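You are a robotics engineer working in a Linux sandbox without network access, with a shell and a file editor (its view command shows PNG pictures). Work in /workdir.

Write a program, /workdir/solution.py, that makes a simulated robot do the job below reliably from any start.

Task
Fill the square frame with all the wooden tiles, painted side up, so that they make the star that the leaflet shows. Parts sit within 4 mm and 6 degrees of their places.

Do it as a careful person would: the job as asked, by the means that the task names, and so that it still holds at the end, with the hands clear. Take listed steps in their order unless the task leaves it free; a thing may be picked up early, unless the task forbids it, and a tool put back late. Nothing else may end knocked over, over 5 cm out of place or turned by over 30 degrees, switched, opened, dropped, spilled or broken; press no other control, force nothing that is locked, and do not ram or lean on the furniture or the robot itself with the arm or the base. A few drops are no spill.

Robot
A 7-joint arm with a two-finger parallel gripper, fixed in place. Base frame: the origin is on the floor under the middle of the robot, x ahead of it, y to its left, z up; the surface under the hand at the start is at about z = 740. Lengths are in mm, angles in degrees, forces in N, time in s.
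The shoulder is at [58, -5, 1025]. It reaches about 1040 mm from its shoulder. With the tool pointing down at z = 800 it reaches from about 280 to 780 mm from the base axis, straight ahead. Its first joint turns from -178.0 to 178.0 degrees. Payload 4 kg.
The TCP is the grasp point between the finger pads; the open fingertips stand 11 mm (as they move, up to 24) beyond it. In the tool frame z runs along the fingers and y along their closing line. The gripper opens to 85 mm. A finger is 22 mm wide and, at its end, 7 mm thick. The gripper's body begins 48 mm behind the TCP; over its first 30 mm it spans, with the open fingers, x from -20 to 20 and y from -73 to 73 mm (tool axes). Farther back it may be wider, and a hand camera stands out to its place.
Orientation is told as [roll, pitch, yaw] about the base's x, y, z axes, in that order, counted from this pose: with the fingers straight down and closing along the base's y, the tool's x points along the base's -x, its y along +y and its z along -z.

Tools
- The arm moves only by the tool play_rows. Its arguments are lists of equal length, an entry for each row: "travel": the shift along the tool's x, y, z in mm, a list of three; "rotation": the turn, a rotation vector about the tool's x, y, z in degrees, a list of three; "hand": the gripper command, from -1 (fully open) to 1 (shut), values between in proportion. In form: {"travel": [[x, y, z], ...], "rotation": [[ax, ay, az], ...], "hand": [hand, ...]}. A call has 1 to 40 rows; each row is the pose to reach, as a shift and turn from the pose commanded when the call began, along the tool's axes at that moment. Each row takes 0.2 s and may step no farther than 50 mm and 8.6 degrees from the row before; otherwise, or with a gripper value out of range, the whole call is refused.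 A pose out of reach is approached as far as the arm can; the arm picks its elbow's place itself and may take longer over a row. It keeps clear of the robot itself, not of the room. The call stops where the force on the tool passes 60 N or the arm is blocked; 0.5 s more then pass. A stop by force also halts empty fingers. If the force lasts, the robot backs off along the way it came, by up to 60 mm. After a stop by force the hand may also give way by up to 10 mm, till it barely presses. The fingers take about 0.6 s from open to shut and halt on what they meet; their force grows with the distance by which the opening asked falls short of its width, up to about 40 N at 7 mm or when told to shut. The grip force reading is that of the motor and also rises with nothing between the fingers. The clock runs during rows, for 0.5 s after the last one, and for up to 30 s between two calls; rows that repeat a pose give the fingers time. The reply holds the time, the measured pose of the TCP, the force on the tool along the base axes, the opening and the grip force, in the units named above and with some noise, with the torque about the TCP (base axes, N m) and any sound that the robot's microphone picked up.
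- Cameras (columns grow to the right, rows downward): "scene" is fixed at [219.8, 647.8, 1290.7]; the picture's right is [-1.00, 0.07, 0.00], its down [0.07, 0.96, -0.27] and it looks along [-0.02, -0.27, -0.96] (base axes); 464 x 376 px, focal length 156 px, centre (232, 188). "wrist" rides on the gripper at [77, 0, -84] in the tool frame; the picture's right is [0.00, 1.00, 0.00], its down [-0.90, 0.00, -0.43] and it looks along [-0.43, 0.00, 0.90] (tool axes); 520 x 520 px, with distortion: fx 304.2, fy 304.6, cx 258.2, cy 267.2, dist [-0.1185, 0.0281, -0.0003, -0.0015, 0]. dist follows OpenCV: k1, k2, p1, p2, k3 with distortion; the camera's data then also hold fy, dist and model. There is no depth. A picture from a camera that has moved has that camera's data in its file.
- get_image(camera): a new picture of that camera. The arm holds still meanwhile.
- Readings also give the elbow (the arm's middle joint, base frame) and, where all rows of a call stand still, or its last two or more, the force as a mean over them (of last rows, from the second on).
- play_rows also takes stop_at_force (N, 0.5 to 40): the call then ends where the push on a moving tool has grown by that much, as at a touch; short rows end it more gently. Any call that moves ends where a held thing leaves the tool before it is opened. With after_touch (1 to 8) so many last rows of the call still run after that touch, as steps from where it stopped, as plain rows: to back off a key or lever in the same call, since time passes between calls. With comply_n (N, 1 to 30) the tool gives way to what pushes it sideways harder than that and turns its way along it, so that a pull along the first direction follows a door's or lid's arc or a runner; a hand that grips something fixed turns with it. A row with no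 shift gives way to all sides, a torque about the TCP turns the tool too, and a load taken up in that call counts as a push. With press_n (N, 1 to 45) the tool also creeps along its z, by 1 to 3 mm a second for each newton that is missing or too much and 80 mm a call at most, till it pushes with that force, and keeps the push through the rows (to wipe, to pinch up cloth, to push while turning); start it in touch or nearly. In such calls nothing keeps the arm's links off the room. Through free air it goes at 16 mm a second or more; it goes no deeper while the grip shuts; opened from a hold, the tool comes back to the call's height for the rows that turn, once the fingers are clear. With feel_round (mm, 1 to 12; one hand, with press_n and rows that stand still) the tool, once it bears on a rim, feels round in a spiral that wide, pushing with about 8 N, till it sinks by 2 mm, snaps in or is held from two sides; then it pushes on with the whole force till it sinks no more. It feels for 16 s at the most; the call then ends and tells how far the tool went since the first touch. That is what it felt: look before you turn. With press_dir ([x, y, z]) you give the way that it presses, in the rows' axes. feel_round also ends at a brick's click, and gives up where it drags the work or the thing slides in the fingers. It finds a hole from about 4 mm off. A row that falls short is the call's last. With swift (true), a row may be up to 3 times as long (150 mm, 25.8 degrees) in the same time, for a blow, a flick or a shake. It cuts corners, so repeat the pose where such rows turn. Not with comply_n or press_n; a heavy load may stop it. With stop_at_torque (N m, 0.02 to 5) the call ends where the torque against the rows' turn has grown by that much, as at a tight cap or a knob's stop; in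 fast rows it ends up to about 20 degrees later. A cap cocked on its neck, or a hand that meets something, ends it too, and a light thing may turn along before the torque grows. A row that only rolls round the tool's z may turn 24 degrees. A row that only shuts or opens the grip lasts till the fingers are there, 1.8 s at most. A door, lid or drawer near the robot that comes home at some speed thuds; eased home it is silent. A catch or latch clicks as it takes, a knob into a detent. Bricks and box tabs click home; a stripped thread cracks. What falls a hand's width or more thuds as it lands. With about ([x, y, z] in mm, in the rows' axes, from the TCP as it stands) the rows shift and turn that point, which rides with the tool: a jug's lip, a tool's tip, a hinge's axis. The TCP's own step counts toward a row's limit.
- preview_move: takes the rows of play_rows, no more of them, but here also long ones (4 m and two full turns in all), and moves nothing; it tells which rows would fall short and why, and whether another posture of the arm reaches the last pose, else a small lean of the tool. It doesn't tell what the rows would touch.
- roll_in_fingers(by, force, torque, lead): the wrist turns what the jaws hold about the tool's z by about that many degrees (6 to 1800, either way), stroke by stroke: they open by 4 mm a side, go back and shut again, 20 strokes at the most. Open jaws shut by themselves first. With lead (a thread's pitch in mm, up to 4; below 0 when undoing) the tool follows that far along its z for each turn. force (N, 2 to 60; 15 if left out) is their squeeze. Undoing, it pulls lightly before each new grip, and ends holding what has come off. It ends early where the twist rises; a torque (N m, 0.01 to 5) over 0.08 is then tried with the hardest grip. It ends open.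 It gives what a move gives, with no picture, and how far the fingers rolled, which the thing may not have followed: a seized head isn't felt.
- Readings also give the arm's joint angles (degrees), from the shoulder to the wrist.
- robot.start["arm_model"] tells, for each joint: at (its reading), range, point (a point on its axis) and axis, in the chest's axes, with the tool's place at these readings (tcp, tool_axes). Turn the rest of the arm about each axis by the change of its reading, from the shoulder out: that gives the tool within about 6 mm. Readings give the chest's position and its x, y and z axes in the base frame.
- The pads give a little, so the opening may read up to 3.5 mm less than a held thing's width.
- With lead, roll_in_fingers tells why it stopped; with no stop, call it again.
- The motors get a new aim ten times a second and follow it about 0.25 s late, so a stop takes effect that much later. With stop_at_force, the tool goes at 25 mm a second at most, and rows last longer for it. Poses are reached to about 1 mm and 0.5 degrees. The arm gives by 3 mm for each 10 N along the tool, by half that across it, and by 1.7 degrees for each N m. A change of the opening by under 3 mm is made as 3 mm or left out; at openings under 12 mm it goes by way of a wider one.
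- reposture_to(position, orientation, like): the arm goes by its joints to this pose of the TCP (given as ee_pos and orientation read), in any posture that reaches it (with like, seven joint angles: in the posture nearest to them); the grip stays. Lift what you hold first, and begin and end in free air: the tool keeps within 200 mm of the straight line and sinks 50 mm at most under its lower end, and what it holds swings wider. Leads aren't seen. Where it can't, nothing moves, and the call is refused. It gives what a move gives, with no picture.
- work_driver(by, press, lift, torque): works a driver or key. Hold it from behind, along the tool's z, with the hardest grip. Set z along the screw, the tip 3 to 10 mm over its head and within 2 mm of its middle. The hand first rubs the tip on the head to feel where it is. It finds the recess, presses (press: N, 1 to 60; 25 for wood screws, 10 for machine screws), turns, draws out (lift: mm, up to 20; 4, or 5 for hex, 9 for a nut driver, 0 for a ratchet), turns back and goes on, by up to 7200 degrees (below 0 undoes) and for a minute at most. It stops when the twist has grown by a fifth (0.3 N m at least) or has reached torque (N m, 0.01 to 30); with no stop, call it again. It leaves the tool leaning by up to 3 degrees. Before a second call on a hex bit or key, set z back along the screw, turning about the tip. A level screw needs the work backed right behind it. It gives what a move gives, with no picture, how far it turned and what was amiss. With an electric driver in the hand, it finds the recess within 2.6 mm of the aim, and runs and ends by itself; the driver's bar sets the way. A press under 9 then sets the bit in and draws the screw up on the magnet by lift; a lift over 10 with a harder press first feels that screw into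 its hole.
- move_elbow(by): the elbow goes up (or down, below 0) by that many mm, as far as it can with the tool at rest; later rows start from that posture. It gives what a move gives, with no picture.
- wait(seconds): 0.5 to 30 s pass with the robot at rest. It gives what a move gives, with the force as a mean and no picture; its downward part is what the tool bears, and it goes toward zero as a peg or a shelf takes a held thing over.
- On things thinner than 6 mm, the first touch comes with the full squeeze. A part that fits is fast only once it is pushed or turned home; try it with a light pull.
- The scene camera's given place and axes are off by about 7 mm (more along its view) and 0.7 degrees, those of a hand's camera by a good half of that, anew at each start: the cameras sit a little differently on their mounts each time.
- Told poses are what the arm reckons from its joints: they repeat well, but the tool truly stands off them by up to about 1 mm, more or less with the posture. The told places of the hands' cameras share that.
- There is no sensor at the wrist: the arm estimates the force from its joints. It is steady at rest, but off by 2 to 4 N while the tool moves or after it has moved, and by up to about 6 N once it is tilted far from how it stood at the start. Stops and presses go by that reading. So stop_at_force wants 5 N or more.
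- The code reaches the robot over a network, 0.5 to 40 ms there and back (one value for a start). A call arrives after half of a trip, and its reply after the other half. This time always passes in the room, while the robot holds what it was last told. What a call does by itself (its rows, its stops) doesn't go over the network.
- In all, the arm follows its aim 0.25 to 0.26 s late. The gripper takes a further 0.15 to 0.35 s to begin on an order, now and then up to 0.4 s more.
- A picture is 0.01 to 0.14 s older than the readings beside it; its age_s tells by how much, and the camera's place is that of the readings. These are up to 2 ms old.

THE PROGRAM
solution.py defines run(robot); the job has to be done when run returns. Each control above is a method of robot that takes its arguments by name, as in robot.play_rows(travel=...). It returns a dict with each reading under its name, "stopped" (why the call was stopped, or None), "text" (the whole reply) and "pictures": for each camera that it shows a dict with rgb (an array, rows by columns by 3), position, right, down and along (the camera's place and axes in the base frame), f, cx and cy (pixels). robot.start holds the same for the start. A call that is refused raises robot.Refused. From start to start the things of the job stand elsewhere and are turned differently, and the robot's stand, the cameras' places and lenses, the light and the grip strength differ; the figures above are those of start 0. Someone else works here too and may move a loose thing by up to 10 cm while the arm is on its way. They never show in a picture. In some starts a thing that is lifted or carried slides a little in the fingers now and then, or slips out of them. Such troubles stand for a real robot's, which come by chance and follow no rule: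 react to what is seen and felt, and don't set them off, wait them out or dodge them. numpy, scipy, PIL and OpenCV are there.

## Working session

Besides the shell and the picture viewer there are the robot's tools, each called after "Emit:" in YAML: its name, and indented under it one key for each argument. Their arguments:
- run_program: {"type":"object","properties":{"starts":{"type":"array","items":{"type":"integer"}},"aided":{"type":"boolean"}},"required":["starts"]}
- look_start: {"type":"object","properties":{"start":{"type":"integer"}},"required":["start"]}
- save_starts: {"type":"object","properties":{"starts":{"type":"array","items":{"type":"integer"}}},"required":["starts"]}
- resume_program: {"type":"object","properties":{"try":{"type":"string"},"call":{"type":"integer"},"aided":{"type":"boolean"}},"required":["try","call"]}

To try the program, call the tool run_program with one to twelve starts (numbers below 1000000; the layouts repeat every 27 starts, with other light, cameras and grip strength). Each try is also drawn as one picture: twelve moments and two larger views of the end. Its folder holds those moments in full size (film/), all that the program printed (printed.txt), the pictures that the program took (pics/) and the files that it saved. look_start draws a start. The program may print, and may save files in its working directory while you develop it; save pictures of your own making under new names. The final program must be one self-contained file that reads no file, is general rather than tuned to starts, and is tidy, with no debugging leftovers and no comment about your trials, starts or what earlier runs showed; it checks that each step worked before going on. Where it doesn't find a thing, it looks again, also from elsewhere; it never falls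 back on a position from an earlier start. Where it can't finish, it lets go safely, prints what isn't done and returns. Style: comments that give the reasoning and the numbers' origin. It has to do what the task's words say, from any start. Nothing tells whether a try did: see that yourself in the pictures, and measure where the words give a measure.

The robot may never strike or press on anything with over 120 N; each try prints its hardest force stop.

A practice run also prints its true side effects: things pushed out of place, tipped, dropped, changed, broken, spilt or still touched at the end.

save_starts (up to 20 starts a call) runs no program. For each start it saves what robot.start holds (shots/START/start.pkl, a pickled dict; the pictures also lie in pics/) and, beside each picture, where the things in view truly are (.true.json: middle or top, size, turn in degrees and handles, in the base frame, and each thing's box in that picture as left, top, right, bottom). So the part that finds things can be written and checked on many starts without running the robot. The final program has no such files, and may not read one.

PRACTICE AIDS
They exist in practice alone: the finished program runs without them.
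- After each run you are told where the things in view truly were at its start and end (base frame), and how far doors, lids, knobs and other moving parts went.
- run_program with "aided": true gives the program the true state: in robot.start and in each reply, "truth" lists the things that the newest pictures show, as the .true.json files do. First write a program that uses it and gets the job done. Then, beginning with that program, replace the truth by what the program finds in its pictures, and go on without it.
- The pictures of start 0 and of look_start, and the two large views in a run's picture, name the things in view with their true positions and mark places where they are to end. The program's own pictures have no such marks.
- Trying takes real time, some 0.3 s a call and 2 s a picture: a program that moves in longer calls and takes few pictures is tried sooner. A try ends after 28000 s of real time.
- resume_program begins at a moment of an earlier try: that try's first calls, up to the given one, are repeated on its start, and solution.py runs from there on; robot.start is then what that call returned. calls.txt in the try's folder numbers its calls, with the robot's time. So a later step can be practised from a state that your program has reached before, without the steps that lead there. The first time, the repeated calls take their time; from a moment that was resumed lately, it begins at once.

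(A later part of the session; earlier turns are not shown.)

View /workdir/my/a.png

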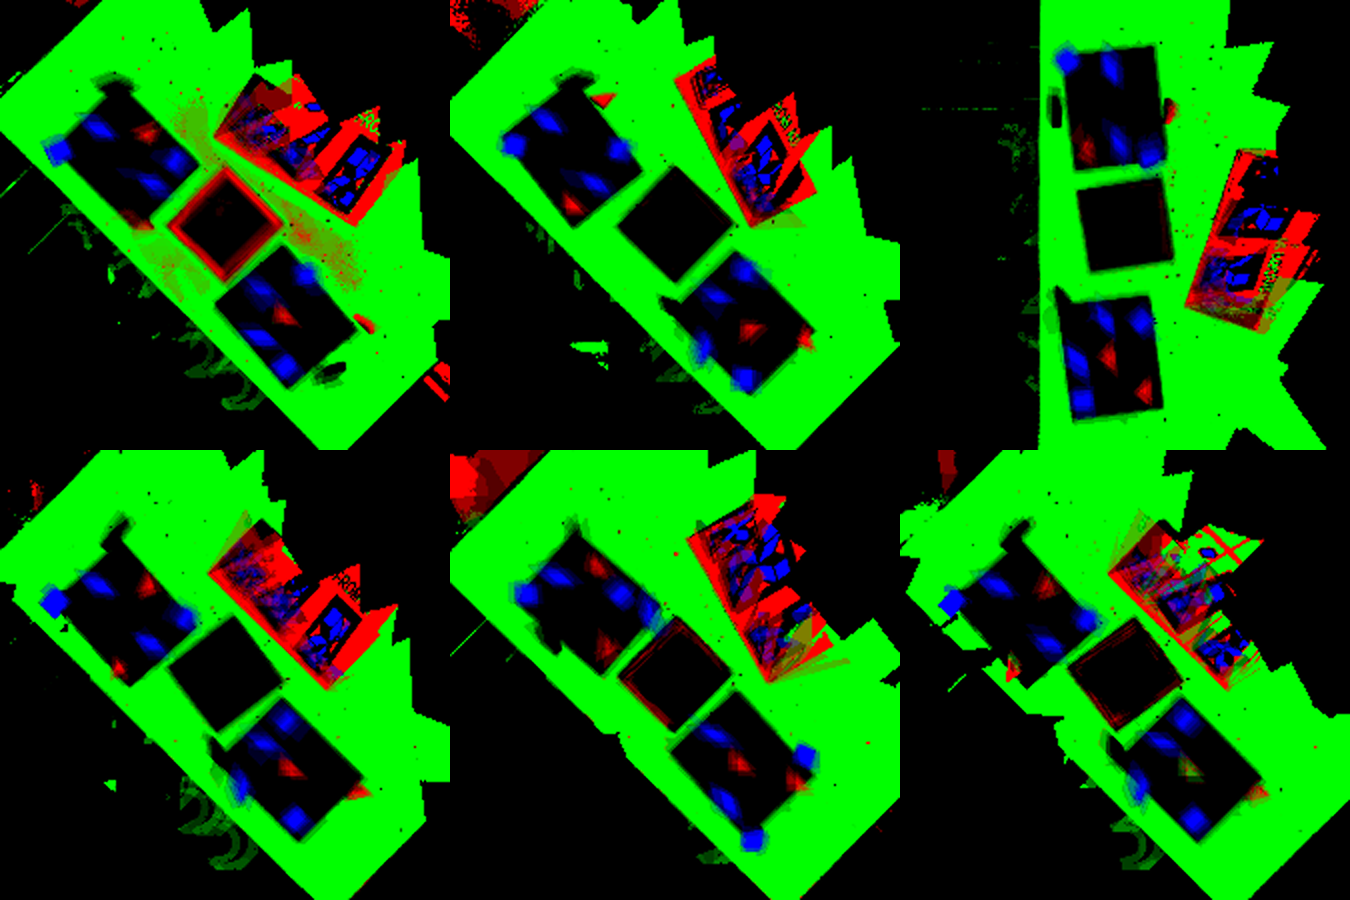

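```bash
cd /workdir && ls && cat build.sh && wc -l src/* && cat src/10_base.py src/20_shapes.py src/25_hand.py src/30_things.py src/40_arm.py
```

```text
build.sh
my
pics
runs
shots
solution.py
src
src_v010
start0
#!/bin/bash
cd /workdir
cat src/*.py > solution.py
[ "$1" = final ] || cat my/harness.py >> solution.py
python3 -m pyflakes solution.py 2>/dev/null; python3 -c "import ast;ast.parse(open('/workdir/solution.py').read())"; wc -l solution.py
  106 src/10_base.py
  106 src/20_shapes.py
   32 src/25_hand.py
  145 src/30_things.py
  165 src/40_arm.py
  204 src/50_view.py
  140 src/60_find.py
  280 src/65_tiles.py
  284 src/70_plan.py
  421 src/80_job.py
 1883 total
import functools
import itertools

import cv2
import numpy as np
from scipy.spatial.transform import Rotation

UP = np.array([0.0, 0.0, 1.0])
TOOL_DOWN = np.diag([-1.0, 1.0, -1.0])   # tool axes at orientation [0, 0, 0]


class Trouble(Exception):
    """A step did not work; the caller looks again and tries anew."""


def note(*words):
    """Progress line for whoever watches the job."""
    print(*words)


# ---------------------------------------------------------------- geometry

def unit(v):
    return v / np.linalg.norm(v, axis=-1, keepdims=True)


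def turn(vector):
    """Rotation matrix of a rotation vector in degrees."""
    return cv2.Rodrigues(np.radians(np.asarray(vector, float)))[0]


def turn_vector(matrix):
    return Rotation.from_matrix(matrix).as_rotvec(degrees=True)


def spin(angle):
    return turn(UP * angle)


def heading(v):
    return np.degrees(np.arctan2(v[1], v[0]))


def along(angle):
    return np.array([np.cos(np.radians(angle)), np.sin(np.radians(angle)), 0.0])


def wrap(angle, period=360.0):
    return (angle + period / 2) % period - period / 2


def angle_between(a, b):
    return np.degrees(np.arccos(np.clip(np.dot(a, b), -1.0, 1.0)))


def shortest_turn(a, b):
    """The least rotation that takes unit vector a to unit vector b."""
    axis = np.cross(a, b)
    if np.linalg.norm(axis) < 1e-9:
        axis = np.cross(a, [0.6, 0.0, 0.8])
    return turn(unit(axis) * angle_between(a, b))


class Pose:
    """A rigid placement: axes R (columns) and origin p."""

    def __init__(self, R=None, p=(0.0, 0.0, 0.0)):
        self.R = np.eye(3) if R is None else R
        self.p = np.array(p, float)

    def __matmul__(self, other):
        return Pose(self.R @ other.R, self.R @ other.p + self.p)

    def __call__(self, points):
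        return np.asarray(points, float) @ self.R.T + self.p

    def inverse(self):
        return Pose(self.R.T, -self.R.T @ self.p)

    def local(self, points):
        return (np.asarray(points, float) - self.p) @ self.R

    def shifted(self, shift):
        return Pose(self.R, self.p + shift)

    def raised(self, height):
        return self.shifted(UP * height)

    def at_height(self, z):
        return self.raised(z - self.p[2])

    def nudged(self, step):
        """Shifted by step[:3] and turned about its origin by step[3:] (outer axes)."""
        return Pose(turn(step[3:]) @ self.R, self.p + step[:3])

    def step_to(self, other):
        return np.r_[other.p - self.p, turn_vector(other.R @ self.R.T)]

    @property
    def yaw(self):
        return heading(self.R[:, 0])


def stack(poses):
    """Poses as arrays of axes and of origins."""
    return np.array([pose.R for pose in poses]).reshape(-1, 3, 3), np.array([pose.p for pose in poses]).reshape(-1, 3)


# ------------------------------------------------------------------ shapes

class Prism:
    """A convex outline (counter-clockwise) drawn out along z, about its middle.
    A bevel round the bottom counts for its looks only, not for the room it takes."""

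    def __init__(self, outline, height, bevel=0.0):
        self.outline = np.array(outline, float)
        self.height, self.bevel = height, bevel
        n = len(self.outline)
        self.corners = np.vstack([np.c_[self.outline, np.full(n, z)] for z in (height / 2, -height / 2)])
        sides = np.roll(self.outline, -1, 0) - self.outline
        # Faces: top, bottom, then the sides; each runs counter-clockwise seen from outside.
        self.normals = np.vstack([UP, -UP, unit(np.c_[sides[:, 1], -sides[:, 0], np.zeros(n)])])
        self.faces = [list(range(n)), list(range(2 * n - 1, n - 1, -1))]
        self.faces += [[i, n + i, n + (i + 1) % n, (i + 1) % n] for i in range(n)]
        self.offsets = np.array([self.corners[f[0]] @ m for f, m in zip(self.faces, self.normals)])
        owner = {(a, b): k for k, f in enumerate(self.faces) for a, b in zip(f, f[1:] + f[:1])}
        self.edges = [(a, b, k, owner[b, a]) for (a, b), k in owner.items()]
        # The corners as the bevel leaves them: top, underside, and the bevel's upper edge.
        this, last = self.normals[2:], np.roll(self.normals[2:], 1, axis=0)
        outward = (this + last) / (1.0 + (this * last).sum(axis=1, keepdims=True))
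        self.blunt = np.vstack([self.corners[:n], self.corners[n:] - bevel * outward, self.corners[n:] + bevel * UP])
        self.radius = np.linalg.norm(self.corners, axis=1).max()
        self.ways = np.unique(np.vstack([UP, [along(heading(side).round(3) % 180.0) for side in sides]]), axis=0)
        self.wires = np.vstack([np.linspace(self.corners[a], self.corners[b], 12) for a, b, _, _ in self.edges if a < b])

    def distance(self, points):
        """Distance of local points outside the nearest face plane (below 0 inside)."""
        return (points @ self.normals.T - self.offsets).max(axis=-1)

    def outline_distance(self, points):
        """The same, seen along z."""
        return (points @ self.normals[2:].T - self.offsets[2:]).max(axis=-1)

    def blocks(self, eye, points, grow=0.0):
        """Which sight lines from eye to the local points pass through the prism."""
        slope = (points - eye) @ self.normals.T
        cut = (self.offsets + grow - self.normals @ eye) / np.where(np.abs(slope) < 1e-9, 1e-9, slope)
        enter = np.where(slope < 0, cut, 0.0).max(axis=1)
        leave = np.where(slope >= 0, cut, 1.0).min(axis=1)
        return enter < np.minimum(leave, 1.0)


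def box(x, y, z):
    return Prism(np.array([(1, -1), (1, 1), (-1, 1), (-1, -1)]) * [x / 2, y / 2], z)


def hull(points):
    """The convex outline of points in the plane, counter-clockwise, true to 4 mm."""
    outline = cv2.convexHull(np.float32(points[:, :2]), clockwise=False)
    return cv2.approxPolyDP(outline, 4.0, True)[:, 0]


class Body:
    """A prism somewhere in the room."""

    def __init__(self, shape, pose):
        self.shape, self.pose = shape, pose

    @property
    def corners(self):
        return self.pose(self.shape.corners)

    def distance(self, points):
        return self.shape.distance(self.pose.local(points))

    def blocks(self, eye, points, grow=0.0):
        return self.shape.blocks(self.pose.local(eye), self.pose.local(points), grow)

    def gaps(self, shape, R, p):
        """How far another prism stands off this body at each of many poses, or a
        little less: the widest gap along any axis that can separate two convex solids."""
        R, p = self.pose.R.T @ R, self.pose.local(p)
        back = R.transpose(0, 2, 1)
        crossed = np.cross((shape.ways @ back)[:, :, None], self.shape.ways).reshape(len(p), -1, 3)
        size = np.linalg.norm(crossed, axis=2, keepdims=True)
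        axes = np.concatenate([np.where(size > 1e-3, crossed / np.maximum(size, 1e-3), UP), shape.normals @ back,
                               np.tile(self.shape.normals, (len(p), 1, 1))], axis=1)
        own, other = axes @ self.shape.corners.T, axes @ (R @ shape.corners.T + p[..., None])
        return np.maximum(own.min(axis=2) - other.max(axis=2), other.min(axis=2) - own.max(axis=2)).max(axis=1)

    def segments(self, view):
        """The edges that face the camera, as (start, end, direction into their face)."""
        shape, corners = self.shape, self.corners
        eye = self.pose.local(view.camera.p)
        facing = (shape.normals @ eye - shape.offsets) / np.linalg.norm(eye)
        # A face that shows as a sliver of a few pixels has edges that can't be told apart.
        breadth = facing * shape.height * view.focal[0] / np.linalg.norm(eye)
        sliver = (breadth > 0.5) & (breadth < 3.0)
        found = []
        for a, b, face, other in shape.edges:
            if facing[face] > max(facing[other], 0.0) and not sliver[face] and not sliver[other]:
                inward = np.cross(self.pose.R @ shape.normals[face], unit(corners[b] - corners[a]))
                bevel = shape.bevel * (1 in (face, other))
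                cut = bevel * self.pose.R @ shape.normals[face if facing[face] + facing[other] > 0 else other]
                found.append((corners[a] - cut, corners[b] - cut, inward))
        return found


def block(x, y, z):
    """A box from its spans along the three axes."""
    low, high = np.sort([x, y, z], axis=1).T
    return Body(box(*(high - low)), Pose(p=(low + high) / 2))


# -------------------------------------------------------------------- hand

PARTS_IN_VIEW = 10   # the first so many of hand_parts can show in a wrist picture
# Each part's margin: the farther from the fingertips, the less well it is known.
HAND_MARGINS = [0.0] * 2 + [0.5, 1.0, 2.0] * 2 + [3.0, 3.0, 5.0, 5.0, 5.0, 8.0]


def finger_tip(width):
    """How far the fingertips stand beyond the TCP: 11 mm open, 24 mm shut. They
    swing on 57 mm links that stand upright at an opening of 11 mm."""
    return 24.0 - 57.2 + np.sqrt(57.2 ** 2 - (width / 2 - 5.5) ** 2)


@functools.lru_cache(maxsize=None)
def hand_parts(width):
    """Boxes round the hand in the tool's axes, from the robot's description and its
    pictures: pads, finger links, body, camera, the wrist's modules and the wrist."""
    half, tip = width / 2, finger_tip(width)
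    parts = [block((-11, 11), (s * half, s * (half + 7.5)), (tip - 38, tip)) for s in (1, -1)]
    for s in (1, -1):
        parts.append(block((-9, 9), (s * (half + 3), s * (half + 13.5)), (tip - 45, tip - 8)))
        parts.append(block((-15, 15), (s * (half + 1), s * (half + 31)), (tip - 65, tip - 38)))
        parts.append(block((-20, 20), (s * 10, s * min(half + 44, 73)), (-50, tip - 48)))
    parts.append(block((-20, 20), (-73, 73), (-85, -48)))
    parts.append(block((-32, 32), (-42, 42), (-100, -55)))
    parts.append(block((-54, 46), (-40, 40), (-145, -92)))
    parts.append(block((68, 100), (-17, 17), (-116, -83)))
    parts.append(block((38, 76), (-48, 48), (-160, -125)))
    parts.append(block((-46, 46), (-46, 46), (-350, -140)))
    return parts


# --------------------------------------------------------- things of the job
# Sizes are those of the kit. Where the things stand is found in the pictures.

TABLE = 740.0
SIDE = 46.0                               # every tile is built on this edge
LEG = SIDE / np.sqrt(2.0)                 # width of a diamond, height of a triangle
LONG, SHORT = SIDE * along(22.5)[:2]      # half diagonals of a diamond
BEVEL = 2.4                               # round a tile's underside; it leads the tile into its slot
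FLOOR, RIM = 7.5, 8.0                     # frame: floor over the table, rim over the floor
INNER, OUTER = 80.5, 102.0                # frame: half widths
BOARD = box(280.0, 220.0, 16.0)           # the two boards that the tiles start on
LEAFLET = Prism([(-120.0, 0.0), (120.0, 0.0), (0.0, 266.0)], 420.0)   # a folded stand


class Kind:
    """A sort of tile. Its origin is its centre of mass and its z the painted side.
    grips: (middle, closing direction, width, demerit); demerit 0 is fit for laying."""

    def __init__(self, name, outline, height, period, grips):
        self.name, self.shape, self.height, self.period = name, Prism(outline, height, BEVEL), height, period
        self.grips = [(np.array([x, y, 0.0]), along(angle), width, demerit) for x, y, angle, width, demerit in grips]
        self.grips.append((np.zeros(3), UP, height, 1.0))


DIAMOND = [(LONG, 0), (0, SHORT), (-LONG, 0), (0, -SHORT)]
DIAMOND_GRIPS = [(0, 0, 67.5, LEG, 0), (0, 0, -67.5, LEG, 0)]
SQUARE = Kind("green square", box(SIDE, SIDE, 1).outline, 16.0, 90, [(0, 0, 0, SIDE, 0), (0, 0, 90, SIDE, 0)])
# A triangle is best held between its long side and its apex. Along a short side,
# or from tip to tip, it holds by friction only, which does for fetching it.
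TRIANGLE = Kind("white triangle", [(2 * LEG / 3, 0), (-LEG / 3, LEG), (-LEG / 3, -LEG)], 16.0, 360,
                [(LEG / 6, 0, 0, LEG, 0), (LEG / 6 - 2, LEG / 2 - 2, -45, SIDE, 2.0),
                 (LEG / 6 - 2, 2 - LEG / 2, 45, SIDE, 2.0), (2 - LEG / 3, 0, 90, 2 * LEG, 3.0)])
YELLOW = Kind("yellow diamond", DIAMOND, 21.0, 180, DIAMOND_GRIPS)
RED = Kind("red diamond", DIAMOND, 27.0, 180, DIAMOND_GRIPS)
KINDS = (SQUARE, TRIANGLE, YELLOW, RED)   # in the order of the leaflet's steps


class Tile(Body):
    def __init__(self, kind, pose):
        super().__init__(kind.shape, pose)
        self.kind = kind
        self.examined = False   # from close by and from several sides, since it last moved
        self.mishaps = 0        # failed tries to take or lay it
        self.crowds = False     # it lies in its place, but leaves a neighbour too little room

    @property
    def tilt(self):
        return angle_between(self.pose.R[:, 2], UP)

    @property
    def flat(self):
        """Level, and painted side up."""
        return self.tilt < 2.0


class Frame:
    """The square frame; its origin is the middle of its floor."""

    PARTS = [block((-OUTER, OUTER), (-OUTER, OUTER), (-FLOOR, 0))] + [
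        block(*[(s * INNER, s * OUTER), (-OUTER, OUTER)][::order], (0, RIM)) for s in (1, -1) for order in (1, -1)]

    def __init__(self, pose):
        self.pose = pose

    @property
    def bodies(self):
        return [Body(part.shape, self.pose @ part.pose) for part in self.PARTS]

    def segments(self, view):
        """The rim's upper edges; the lower ones lie in shadow. Being chamfered, they show
        a little below its top, unless the outer chamfer is itself out of sight."""
        found, eye = [], self.pose.local(view.camera.p)
        for k in range(4):
            u, v = along(90.0 * k), along(90.0 * k + 90.0)
            outer = (OUTER, RIM - 2.0) if eye @ (u + UP) > OUTER + RIM else (OUTER - 2.5, RIM + 0.5)
            for (half, z), inward in ((outer, -u), ((INNER, RIM - 0.9), u)):
                found.append((*self.pose([(u + s * v) * half + z * UP for s in (-1, 1)]), self.pose.R @ inward))
        return found


def star():
    """The 16 places in the frame's axes, as the leaflet shows them: (kind, pose, outward).
    Squares fill the corners and triangles the middles of the walls; seen from above,
    each triangle has a red diamond to its counter-clockwise side and a yellow one to the other.
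    The frame is 4 mm wider than the star; outward shares that out among the joints."""
    wall = SIDE + LEG
    for kind, angle, radius, yaw, outward in (
            (SQUARE, 45.0, SIDE + LEG, 0.0, 2.0), (TRIANGLE, 0.0, wall - LEG / 3, 180.0, 1.5),
            (YELLOW, -22.5, LONG, -22.5, 1.2), (RED, 22.5, LONG, 22.5, 1.0)):
        for quarter in (0.0, 90.0, 180.0, 270.0):
            way = along(angle + quarter)
            yield kind, Pose(spin(yaw + quarter), way * radius + UP * kind.height / 2), way * outward


class Room:
    """All that is known to stand on the table."""

    def __init__(self, frame):
        self.frame, self.table, self.leaflet, self.boards, self.tiles = frame, None, None, [], []
        self.bounds = None   # the hand keeps within these

    @property
    def bases(self):
        return self.boards + self.frame.bodies

    @property
    def bodies(self):
        return self.bases + self.tiles + ([self.leaflet] if self.leaflet else [])

    @property
    def framed(self):
        """The tiles that lie in the frame."""
        return [tile for tile in self.tiles if np.abs(self.frame.pose.local(tile.pose.p)[:2]).max() < INNER]

    def tiles_within(self, point, reach):
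        return [tile for tile in self.tiles if np.linalg.norm((tile.pose.p - point)[:2]) < reach]

    def near(self, point, reach):
        return [body for body in self.bodies if body.distance(point) < reach]

    def levels(self, point, reach):
        """The heights of the table and of the boards and frame within reach of a point."""
        return np.array([TABLE] + [body.corners[0, 2] for body in self.bases
                                   if body.distance(np.r_[point[:2], body.pose.p[2]]) < reach])

    def clearance(self, R, p, width, held=None, ignore=None, enough=12.0):
        """At many tool poses, the room that the hand and a held tile have to spare."""
        least = np.full(len(p), enough)
        bodies = [(body, body.corners[:, 2].max(), 8.0 * (body is self.leaflet)) for body in self.bodies if body is not ignore]
        for part, margin in zip(hand_parts(round(width)) + [held] * bool(held), HAND_MARGINS + [0.0]):
            part_R, part_p = R @ part.pose.R, p + R @ part.pose.p
            corners = part.shape.corners @ part_R.transpose(0, 2, 1) + part_p[:, None]
            low = corners[..., 2].min(axis=1)
            least = np.minimum(least, low - TABLE - margin)
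            if self.bounds:
                least = np.minimum(least, -self.bounds.distance(corners).max(axis=1) - margin)
            for body, top, extra in bodies:
                rough = np.maximum(body.distance(part_p) - part.shape.radius, low - top)
                close = np.flatnonzero((rough - margin - extra < least) & (least > -3.0))
                if len(close):
                    gaps = body.gaps(part.shape, part_R[close], part_p[close])
                    least[close] = np.minimum(least[close], gaps - margin - extra)
        return least


# --------------------------------------------------------------------- arm

class Arm:
    """Absolute moves on top of play_rows, which only knows relative rows."""

    REACH = 718.0        # shoulder to wrist: 735 stretched, less a margin for a bent elbow
    HAND = 309.5         # wrist centre to TCP, from the arm model
    ROLL_LIMIT = 168.0   # the last joint ends at 175

    def __init__(self, robot):
        self.robot = robot
        model = robot.start["arm_model"]
        chest = Pose(np.array(robot.start["chest axes"]).T, robot.start["chest position"])
        self.rest = np.array(model["at"])
        self.points = chest(model["point"])
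        self.axes = unit(np.array(model["axis"]) @ chest.R.T)
        self.limits = np.array(model["range"])
        self.shoulder = np.r_[self.points[0, :2], self.points[1, 2]]
        self.read(robot.start)
        self.rest_pose = self.aim = self.pose
        self.opening = 85.0

    def read(self, reply):
        self.reply = reply
        turned = Rotation.from_euler("xyz", reply["orientation"], degrees=True).as_matrix()
        self.pose = Pose(turned @ TOOL_DOWN, reply["ee_pos"])
        self.joints = np.array(reply["joint angles"])
        self.width = reply["grip_width"]
        self.force = np.array(reply["contact_force"])

    def call(self, control, **arguments):
        try:
            self.read(control(**arguments))
        except self.robot.Refused as refusal:
            raise Trouble("a move was refused: %s" % refusal) from refusal

    def azimuth(self, p):
        return heading((p - self.shoulder).T)

    def spare_reach(self, R, p):
        """How much farther from the shoulder the wrist centre could be, at one tool pose or many."""
        return self.REACH - np.linalg.norm(p - self.HAND * R[..., 2] - self.shoulder, axis=-1)

    def awkward(self, R, p):
        """0 where the last joint is well inside its range, rising to 1 at its ends,
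        which it meets when the camera points toward the robot."""
        side = heading(-R[..., 0].T) - self.azimuth(p)
        return np.clip(1.0 - np.abs(wrap(side - 15.0)) / 70.0, 0.0, 1.0)

    def forward(self, joints):
        """Tool pose and Jacobian (mm and degrees, per degree) at these joint angles."""
        chain, points, axes = Pose(), [], []
        for point, axis, angle in zip(self.points, self.axes, joints - self.rest):
            points.append(chain(point))
            axes.append(chain.R @ axis)
            R = turn(axis * angle)
            chain = chain @ Pose(R, point - R @ point)
        pose = chain @ self.rest_pose
        axes = np.array(axes)
        return pose, np.hstack([np.radians(np.cross(axes, pose.p - points)), axes]).T

    def excess(self, joints):
        """By how many degrees a joint is too near its end."""
        return np.maximum(self.limits[:, 0] - joints, joints - self.limits[:, 1]).max() + 175.0 - self.ROLL_LIMIT

    def follow(self, joints, poses):
        """Joint angles after following the poses with least motion, as the robot
        does, and their worst excess on the way."""
        weight, excess = np.array([0.2, 0.2, 0.2, 1.0, 1.0, 1.0]), -np.inf
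        for goal in poses:
            for _ in range(2):
                pose, J = self.forward(joints)
                J = J * weight[:, None]
                error = pose.step_to(goal) * weight
                joints = joints + J.T @ np.linalg.solve(J @ J.T + 1e-3 * np.eye(6), error)
            excess = max(excess, self.excess(joints))
        return joints, excess

    @staticmethod
    def line(start, goal, laps=0, step=40.0, sweep=8.0):
        """Poses on the straight way to goal. The tool's z swings over directly,
        while the roll about it takes the short way plus so many full turns."""
        swing = shortest_turn(start.R[:, 2], goal.R[:, 2])
        roll = heading(((swing @ start.R).T @ goal.R)[:, 0]) + 360.0 * laps
        swing = turn_vector(swing)
        count = max(np.linalg.norm(goal.p - start.p) / step,
                    np.hypot(np.linalg.norm(swing), roll) / sweep, 1.0)
        parts = np.linspace(0.0, 1.0, int(np.ceil(count)) + 1)[1:]
        return [Pose(turn(swing * a) @ start.R @ spin(roll * a), start.p + (goal.p - start.p) * a)
                for a in parts]

    def legs(self, start, joints, stops):
        """The straight legs (from, to, laps) through the stops, each rolling the way
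        that keeps the last joint in range, and the joints at the end. None if there is none."""
        legs = []
        for goal in stops:
            end, excess = self.follow(joints, self.line(start, goal, 0, 80.0, 20.0))
            laps = int(np.sign(end[6])) if abs(end[6]) > self.ROLL_LIMIT else 0
            if laps:
                end, excess = self.follow(joints, self.line(start, goal, laps, 80.0, 20.0))
            if excess > max(self.excess(joints), 0.0) + 0.5 or self.spare_reach(goal.R, goal.p) < -3.0:
                return None, joints
            legs.append((start, goal, laps))
            start, joints = goal, end
        return legs, joints

    def play(self, poses, **options):
        """Run through the poses; False if the arm was stopped or fell short."""
        while poses:
            # A call has 40 rows at most; 20 rows of 8 degrees also stay below half a turn.
            far = any(np.trace(self.aim.R.T @ q.R) < -0.9 for q in poses[:40])
            count = 20 if far else 40
            part, poses = poses[:count], poses[count:]
            rows = [self.aim.inverse() @ q for q in part]
            self.call(self.robot.play_rows, travel=[row.p.tolist() for row in rows],
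                      rotation=[turn_vector(row.R).tolist() for row in rows],
                      hand=[1.0 - self.opening / 42.5] * len(rows), **options)
            if self.reply["stopped"] or "out of reach" in self.reply["text"]:
                self.aim = self.pose     # the robot then counts from where it got to
                if "left the tool" in (self.reply["stopped"] or ""):
                    self.call(self.robot.wait, seconds=0.5)   # for the fingers to shut, which shows them empty
                    raise Trouble("the tile has slipped out")
                return False
            self.aim = Pose(Rotation.from_matrix(part[-1].R).as_matrix(), part[-1].p)
        return True

    def travel(self, legs):
        """Move along legs in free air, or raise Trouble. A repeated row keeps each corner sharp."""
        poses = [pose for start, goal, laps in legs for pose in self.line(start, goal, laps) + [goal]]
        if not self.play(poses):
            raise Trouble("the arm did not get there: %s" % (self.reply["stopped"] or "out of reach"))
        # The joints stick by some 0.5 mm at random; only a lasting error is a drift of the aim.
        self.aim = self.aim.nudged(0.3 * self.aim.step_to(self.pose))

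    def creep(self, *stops, step=5.0, force=8.0):
        """Move slowly through the stops; False if the hand meets something on the way."""
        poses = [pose for start, goal in zip((self.aim,) + stops, stops) for pose in self.line(start, goal, 0, step, step)]
        return self.play(poses + poses[-1:], stop_at_force=force)

    def unwind(self):
        """Up, and by the joints back to the first posture; no straight move untwists the wrist.
        The tool may sink 50 mm on the way, so it starts and ends that far over the leaflet."""
        high = TABLE + LEAFLET.outline[:, 1].max() + 55.0
        self.play(self.line(self.aim, self.aim.at_height(max(self.aim.p[2], high))))
        self.call(self.robot.reposture_to, position=self.rest_pose.at_height(high).p.tolist(),
                  orientation=self.robot.start["orientation"], like=self.robot.start["joint angles"])
        self.aim = self.pose

    def set_opening(self, opening):
        if opening != self.opening:
            self.opening = opening
            self.play([self.aim])

    def view_pose(self, target, height, side, back=0.0):
        """Tool over the target, with the camera turned by side from pointing at the robot
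        and drawn back by back; it leans in from the robot's side where it would not reach upright."""
        azimuth = self.azimuth(target)
        for lean in range(0, 50, 2):
            R = turn(along(azimuth - 90.0) * lean) @ spin(azimuth + side) @ TOOL_DOWN
            pose = Pose(R, target + R @ [back, 0.0, -height])
            if self.spare_reach(pose.R, pose.p) > 15.0:
                break
        return pose
```

```bash
cd /workdir && cat src/50_view.py src/60_find.py
```

```text
# ---------------------------------------------------------------- pictures

class Camera:
    """What is learnt about a camera during the job. It is shared by that
    camera's pictures, so that older ones gain from a later calibration."""

    def __init__(self):
        self.fix = Pose()          # from the told place of the camera to the true one
        self.table = np.zeros(3)   # how the table looks to it, as View.logs


class View:
    """A picture with the camera's place and, for the wrist camera, the hand's state."""

    def __init__(self, picture, known, tool=None, width=0.0):
        self.rgb = picture["rgb"]
        self.size = np.array(self.rgb.shape[1::-1])
        self.focal = np.array([picture["f"], picture.get("fy", picture["f"])])
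        self.centre = np.array([picture["cx"], picture["cy"]])
        self.dist = np.array(picture.get("dist", np.zeros(5)), float)
        axes = np.array([picture["right"], picture["down"], picture["along"]]).T
        self.told = Pose(Rotation.from_matrix(axes).as_matrix(), picture["position"])
        self.known, self.tool = known, tool
        self.held = []        # the tile in the hand, if any
        self.colours = None   # see colour_maps
        self.fingers = [Body(part.shape, tool @ part.pose) for part in hand_parts(width)[:PARTS_IN_VIEW]] if tool else []
        # Wood grain and shadows are mostly lightness, so lightness counts half.
        self.lab = cv2.cvtColor(self.rgb.astype(np.float32) / 255, cv2.COLOR_RGB2Lab) * np.float32([0.5, 1, 1])
        # In logarithms, shade is the same shift in all channels and a colour cast a fixed one.
        self.logs = np.log(cv2.GaussianBlur(self.rgb.astype(np.float32), (0, 0), 0.8) + 4.0)

    @property
    def camera(self):
        return self.told @ self.known.fix

    def project(self, points):
        """Pixels of points; those behind or far beside the camera land off the picture."""
        local = self.camera.local(points)
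        xy = local[..., :2] / np.maximum(local[..., 2:], 1e-3)
        x, y = xy[..., 0], xy[..., 1]
        k1, k2, p1, p2, k3 = self.dist
        r2 = np.minimum(x * x + y * y, 2.5)
        gain = 1 + r2 * (k1 + r2 * (k2 + r2 * k3))
        skew = np.stack([2 * p1 * x * y + p2 * (r2 + 2 * x * x), p1 * (r2 + 2 * y * y) + 2 * p2 * x * y], -1)
        return np.clip((xy * gain[..., None] + skew * (r2 < 2.5)[..., None]) * self.focal + self.centre, -2e4, 2e4)

    def on_level(self, pixels, z):
        """Where the sight lines through the pixels meet the height z."""
        matrix = np.array([[self.focal[0], 0, self.centre[0]], [0, self.focal[1], self.centre[1]], [0, 0, 1]])
        xy = cv2.undistortPointsIter(np.array(pixels, float).reshape(-1, 1, 2), matrix, self.dist, None, None,
                                     (cv2.TERM_CRITERIA_COUNT, 12, 0))[:, 0]
        rays, eye = unit(np.c_[xy, np.ones(len(xy))]) @ self.camera.R.T, self.camera.p
        return eye + rays * ((z - eye[2]) / np.minimum(rays[:, 2:], -0.05))

    def inside(self, pixels, border=2.0):
        return ((pixels >= border) & (pixels <= self.size - 1 - border)).all(axis=-1)

    @staticmethod
    def sample(image, pixels):
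        grid = np.float32(pixels).reshape(len(pixels), -1, 2)
        values = cv2.remap(image, grid, None, cv2.INTER_LINEAR, borderMode=cv2.BORDER_REPLICATE)
        return values.reshape(pixels.shape[:-1] + image.shape[2:])

    def hidden(self, points, bodies=()):
        """Which points are off the picture, or behind the fingers or the bodies."""
        out, eye = ~self.inside(self.project(points)), self.camera.p
        for body in bodies:
            out |= body.blocks(eye, points, 0.3)
        for finger in self.fingers:
            out |= finger.blocks(eye, points, 1.0)
        return out

    def cover(self, bodies, grow=0):
        """Mask of the pixels that the bodies take up, widened by grow pixels."""
        mask = np.zeros(self.rgb.shape[:2], np.uint8)
        for body in bodies:
            points = body.pose(body.shape.wires)
            points = points[self.camera.local(points)[:, 2] > 5.0]
            if len(points) > 2:
                cv2.fillConvexPoly(mask, cv2.convexHull(np.int32(self.project(points) * 4 + 0.5)), 1, cv2.LINE_8, 2)
        return cv2.dilate(mask, np.ones((2 * grow + 1,) * 2, np.uint8)) > 0

    def tones(self):
        """Redness, blueness and lightness of each pixel, counted from the table's."""
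        red, green, blue = np.moveaxis(self.logs - np.float32(self.known.table), -1, 0)
        return red - green, blue - green, green


class Edges:
    """Sample points on edges, each with the way along its edge and into its face."""

    def __init__(self, segments, view, others=()):
        rows = [np.zeros((0, 9))]
        for start, end, inward in segments:
            length = np.linalg.norm(end - start)
            count = int(np.clip(length / 2.5, 4, 45))
            # Corners are left out: there the search would meet the next edge.
            points = start + unit(end - start) * np.linspace(2.5, length - 2.5, count)[:, None]
            rows.append(np.c_[points, np.tile(np.r_[unit(end - start), inward], (count, 1))])
        rows = np.vstack(rows)
        self.view = view
        self.points, self.ways, self.inward = np.split(rows[~view.hidden(rows[:, :3], others)], 3, axis=1)

    def measure(self, reach):
        """Search reach pixels to both sides of each sample for the step away from
        its face's colour. Gives the step's offset (pixels, outward), a weight from
        its contrast, and how the sample's own offset changes as it moves in the room."""
        view, points = self.view, self.points
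        if not len(points):
            return np.zeros(0), np.zeros(0), np.zeros((0, 3))
        pixels, *beside = view.project(points + np.vstack([np.zeros(3), 0.1 * np.eye(3)])[:, None])
        slopes = np.stack(beside - pixels, -1) / 0.1
        way = unit(np.einsum("nij,nj->ni", slopes, self.ways))
        out = way[:, ::-1] * [1, -1]
        out *= -np.sign(np.einsum("ni,nij,nj->n", out, slopes, self.inward))[:, None]
        steps = np.arange(-reach - 2.0, reach + 2.01, 0.5)
        line = pixels[:, None] + steps[:, None] * out[:, None]
        profile = np.mean([view.sample(view.lab, line + k * way[:, None]) for k in (-2, -1, 0, 1, 2)], axis=0)
        change = profile[:, 2:] - profile[:, :-2]
        rise = np.linalg.norm(change, axis=2)
        if reach <= 4:
            # Near the answer the face's own colour is known: a step back toward it is another edge.
            away = profile[:, 2:] - profile[:, :3].mean(axis=1, keepdims=True)
            rise = np.where(np.einsum("nsc,nsc->ns", change, away) > 0, rise, 0.0)
        steps = steps[1:-1]
        peak = (rise[:, 1:-1] >= rise[:, :-2]) & (rise[:, 1:-1] > rise[:, 2:])
        merit = np.sqrt(rise[:, 1:-1]) * peak * np.exp(-(steps[1:-1] / (reach + 1.0)) ** 2)
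        best, n = merit.argmax(axis=1) + 1, np.arange(len(points))
        before, top, after = (rise[n, best + k] for k in (-1, 0, 1))
        offset = steps[best] + 0.25 * (before - after) / np.minimum(before - 2 * top + after, -1e-6)
        weight = np.clip((top - 1.0) / 4.0, 0.0, 1.0) * (merit.max(axis=1) > 0)
        weight *= view.inside(line[:, 0]) & view.inside(line[:, -1])
        return np.where(weight > 0, offset, 0.0), weight, np.einsum("ni,nij->nj", out, slopes)


def twist_rows(points, slopes, centre):
    """How the offsets change as a body shifts (mm) and turns about centre (degrees)."""
    return np.c_[slopes, np.radians(np.cross(points - centre, slopes))]


def robust_solve(rows, offsets, weights, reach, give, pull):
    """Least squares that lets go of outliers. give is how far each unknown may be
    expected to stray from pull; edges are good to 0.7 pixels. Also tells which
    share of the samples then lies on an edge, to a pixel or (from close by) 0.7 mm."""
    step, scale = np.zeros(rows.shape[1]), max(reach / 4.0, 0.5)
    stiff = 1.0 / np.asarray(give, float) ** 2
    for widen in (3.0, 2.0, 1.0, 1.0):
        w = weights / (1 + ((offsets - rows @ step) / (scale * widen)) ** 2) ** 2 / 0.7 ** 2
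        step = np.linalg.solve(rows.T @ (rows * w[:, None]) + np.diag(stiff), rows.T @ (w * offsets) + stiff * pull)
    on_edge = np.abs(offsets - rows @ step) < np.maximum(1.0, 0.7 * np.linalg.norm(rows[:, :3], axis=1))
    return step, np.sum(on_edge & (weights > 0.1)) / (len(rows) + 5.0)


# How far a fit may move a thing: mm along and degrees about x, y and z.
FLAT = np.array([10.0, 10.0, 1e-3, 1e-3, 1e-3, 10.0])
FREE = np.array([10.0, 10.0, 10.0, 10.0, 10.0, 10.0])


def fit(things, views, give, others=(), reaches=(6, 4, 3, 2, 2), axes=np.eye(3)):
    """Move the things, as one, onto their edges in the views. give counts along the
    given axes. Returns the share of their visible edges that the pictures bear out."""
    basis, total = np.kron(np.eye(2), axes), np.zeros(6)
    for reach in reaches:
        centre, samples = things[0].pose.p, []
        for view in views:
            for thing in things:
                edges = Edges(thing.segments(view), view, [body for body in others if body is not thing])
                offsets, weights, slopes = edges.measure(reach)
                samples.append(np.c_[twist_rows(edges.points, slopes, centre) @ basis, offsets, weights])
        samples = np.vstack(samples)
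        step, share = robust_solve(samples[:, :6], samples[:, 6], samples[:, 7], reach, give, -total)
        total += step
        motion = Pose(p=centre).nudged(basis @ step) @ Pose(p=-centre)
        for thing in things:
            thing.pose = motion @ thing.pose
    return share


def calibrate(frame, views):
    """Find the wrist camera's true place on the hand, and the frame's place, from
    views of the frame from all round. Each view may be off a little by itself, as
    the arm's reckoning depends on its posture. Returns the share of edges borne out."""
    known, count = views[0].known, len(views)
    give = np.r_[[4.0] * 3, [1.0] * 3, 20.0, 20.0, 10.0, np.tile([0.08] * 3 + [0.008] * 3, count)]
    total = np.zeros(len(give))
    for reach in (14, 14, 8, 4, 3, 2, 2):
        samples = []
        for i, view in enumerate(views):
            edges = Edges(frame.segments(view), view)
            offsets, weights, slopes = edges.measure(reach)
            camera = -twist_rows(edges.points, slopes, view.camera.p)
            samples.append(np.c_[camera @ np.kron(np.eye(2), view.told.R),
                                 twist_rows(edges.points, slopes, frame.pose.p)[:, [0, 1, 5]],
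                                 np.kron(np.eye(count)[i], camera), offsets, weights])
        samples = np.vstack(samples)
        step, share = robust_solve(samples[:, :-2], samples[:, -2], samples[:, -1], reach, give, -total)
        total += step
        known.fix = known.fix.nudged(step[:6])
        frame.pose = frame.pose.nudged(np.r_[step[6:8], 0, 0, 0, step[8]])
        for view, own in zip(views, step[9:].reshape(-1, 6)):
            view.told = view.told.nudged(own)
    return share


# ------------------------------------------------- finding the larger things

class Plan:
    """A square map of one level of the room, drawn from pictures."""

    def __init__(self, centre, half, cell, z):
        self.cell = cell
        steps = np.arange(-half, half + 1.0, cell)
        x, y = np.meshgrid(centre[0] + steps, centre[1] + steps)
        self.points = np.stack([x, y, np.full_like(x, z)], -1)

    def draw(self, views, images):
        """The mean of the views' images on the map, and where any view sees it."""
        total, count = 0.0, 0.0
        for view, image in zip(views, images):
            pixels = view.project(self.points)
            seen = view.inside(pixels) & (view.sample(np.float32(view.cover(view.fingers, 3)), pixels) == 0)
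            total, count = total + view.sample(np.float32(image), pixels) * seen, count + seen
        return np.float32(total / np.maximum(count, 1)), np.float32(count > 0)

    def means(self, drawn, yaw, x_span, y_span):
        """At each cell, the mean over a rectangle laid out from that cell at this yaw.
        Parts that no view has seen draw the mean toward 0."""
        corners = block(x_span, y_span, (0, 1)).corners[:4] @ spin(yaw).T / self.cell
        half = int(np.abs(corners).max()) + 2
        kernel = np.zeros((2 * half + 1,) * 2, np.uint8)
        cv2.fillConvexPoly(kernel, np.int32((corners[:, :2] + half) * 16), 255, cv2.LINE_AA, 4)
        kernel = np.float32(kernel / kernel.sum())
        values, seen = (cv2.filter2D(image, -1, kernel, borderType=cv2.BORDER_CONSTANT) for image in drawn)
        return values / np.maximum(seen, 0.5)

    def peaks(self, score, yaws, count, apart):
        """The best (score, pose) of score(yaw), at least apart mm from each other."""
        scores = np.array([score(yaw) for yaw in yaws])
        best, found = scores.max(axis=0), []
        for _ in range(count):
            cell = np.unravel_index(best.argmax(), best.shape)
            found.append((best[cell], Pose(spin(yaws[scores[:, cell[0], cell[1]].argmax()]), self.points[cell])))
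            best[np.linalg.norm(self.points - self.points[cell], axis=2) < apart] = -np.inf
        return found


def find_frame(view, centre, reach=400.0):
    """The frame in one picture, within reach of a point; or None. Its rim is lighter than
    what lies to either side of it, and warmer than the table, whatever the light."""
    plan = Plan(centre, reach + 150.0, 4.0, TABLE + FLOOR + RIM)
    within = np.linalg.norm((plan.points - centre)[..., :2], axis=2) < reach
    light = plan.draw([view], [view.logs[..., 1]])
    warm = plan.draw([view], [view.logs[..., 0] - view.logs[..., 2]])

    def score(yaw):
        sides = []
        for side in yaw + np.arange(4) * 90.0:
            inner, rim, outer = (plan.means(light, side, span, (-75, 75)) for span in ((68, 77), (87, 97), (107, 114)))
            warmer = plan.means(warm, side, (87, 97), (-75, 75)) - plan.means(warm, side, (107, 114), (-75, 75))
            sides.append(np.clip(rim - inner, -0.1, 0.15) + np.clip(rim - outer, -0.1, 0.15) + np.clip(warmer, -0.1, 0.2))
        return (np.mean(sides, axis=0) + np.min(sides, axis=0)) * cv2.erode(light[1], np.ones((35, 35))) * within

    for merit, pose in plan.peaks(score, np.arange(0.0, 90.0, 4.0), 3, 60.0):
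        frame = Frame(pose.raised(-RIM))
        # An uncalibrated camera shows the frame up to 12 mm too high or low.
        share = fit([frame], [view], [10.0, 10.0, 6.0, 0.7, 0.7, 10.0])
        note("frame?", round(merit, 2), round(share, 2), frame.pose.p.round())
        if merit > 0.3 and share > 0.55:
            return Frame(Pose(spin(frame.pose.yaw), frame.pose.p).at_height(TABLE + FLOOR))
    return None


def learn_table(frame, views):
    """Take the table's colour from just outside the frame: the bluer half of what
    shows there is table, the rest may be boards, tiles or leaflet."""
    ring = frame.pose([along(a) * (OUTER + 14.0) + along(a + 90.0) * s - UP * FLOOR
                       for a in range(0, 360, 90) for s in range(-100, 101, 5)])
    logs = np.vstack([view.sample(view.logs, view.project(ring))[~view.hidden(ring, frame.bodies)] for view in views])
    warmth = logs[:, 0] - logs[:, 2]
    views[0].known.table = np.median(logs[np.abs(warmth - np.percentile(warmth, 30)) < 0.04], axis=0)


def table_pixels(view, slack=0.09):
    red, blue, light = view.tones()
    return (np.abs(red - blue) < slack) & (np.abs(red) < 0.08) & (light > -0.8)


def find_boards(frame, table_top, views):
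    """The boards: rectangles that are nowhere the table's colour, with table round them."""
    plan = Plan(frame.pose.p, 640.0, 5.0, TABLE + BOARD.height)
    table = plan.draw(views, [table_pixels(view) for view in views])
    wood = plan.draw(views, [np.subtract(*view.tones()[:2]) > 0.4 for view in views])
    x, y = BOARD.outline.max(axis=0)

    def score(yaw):
        rims = [plan.means(table, yaw + a, (p + 5, p + 20), (-q, q)) for a, p, q in
                ((0, x, y), (90, y, x), (180, x, y), (270, y, x))]
        return plan.means(wood, yaw, (-x, x), (-y, y)) + np.mean(rims, axis=0) / 2 - 2 * plan.means(table, yaw, (-x, x), (-y, y))

    boards = []
    for merit, pose in plan.peaks(score, np.arange(0.0, 180.0, 3.0), 3, 210.0):
        board = Body(BOARD, pose.raised(-BOARD.height / 2))
        if np.linalg.norm(board.pose.p - frame.pose.p) < 190.0:
            continue
        share = fit([board], views, FLAT, reaches=(8, 4, 2, 2))
        note("board?", round(merit, 2), round(share, 2), board.pose.p.round(1), round(board.pose.yaw, 1))
        if merit > 0.8 and share > 0.5 and table_top.distance(board.pose.p - UP * 30.0) < 0:
            boards.append(board)
    return boards[:2]


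def find_leaflet(frame, views):
    """The leaflet, by its foot: a long strip of white paper with table before it. Or None."""
    plan = Plan(frame.pose.p, 560.0, 5.0, TABLE)
    papers = [(np.abs(red) < 0.1) & (np.abs(red - blue - 0.17) < 0.13) & (light > 0.1)
              for red, blue, light in (view.tones() for view in views)]
    paper = plan.draw(views, papers)
    table = plan.draw(views, [table_pixels(view) & ~white for view, white in zip(views, papers)])
    half = (-LEAFLET.height / 2, LEAFLET.height / 2)

    def score(yaw):
        return (plan.means(paper, yaw, (1, 20), half) + plan.means(table, yaw, (-12, -2), half)
                - plan.means(table, yaw, (1, 80), half))

    # It faces the robot, give or take.
    merit, foot = plan.peaks(score, heading(frame.pose.p) + np.arange(-70.0, 71.0, 1.5), 1, 0.0)[0]
    note("leaflet?", round(merit, 2), foot.p.round(), round(foot.yaw, 1))
    if merit < 0.9:
        return None
    return Body(LEAFLET, foot @ Pose(turn([90.0, 0, 0]), [-LEAFLET.outline[0, 0], 0, 0]))


def find_table(frame, views):
    """The part of the table top that has been seen, as a slab."""
    plan = Plan(frame.pose.p, 800.0, 8.0, TABLE)
    table = plan.draw(views, [table_pixels(view, 0.06) for view in views])[0]   # strict, as the walls are grey too
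    table = cv2.morphologyEx(np.uint8(table > 0.5), cv2.MORPH_OPEN, np.ones((3, 3)))
    labels = cv2.connectedComponents(table)[1]
    near = labels[(np.linalg.norm(plan.points - frame.pose.p, axis=2) < 300.0) & (table > 0)]
    sizes = np.bincount(near)
    points = plan.points[np.isin(labels, np.flatnonzero(sizes > 0.1 * sizes.max()))]
    return Body(Prism(hull(points), 40.0), Pose(p=UP * (TABLE - 20.0)))
```

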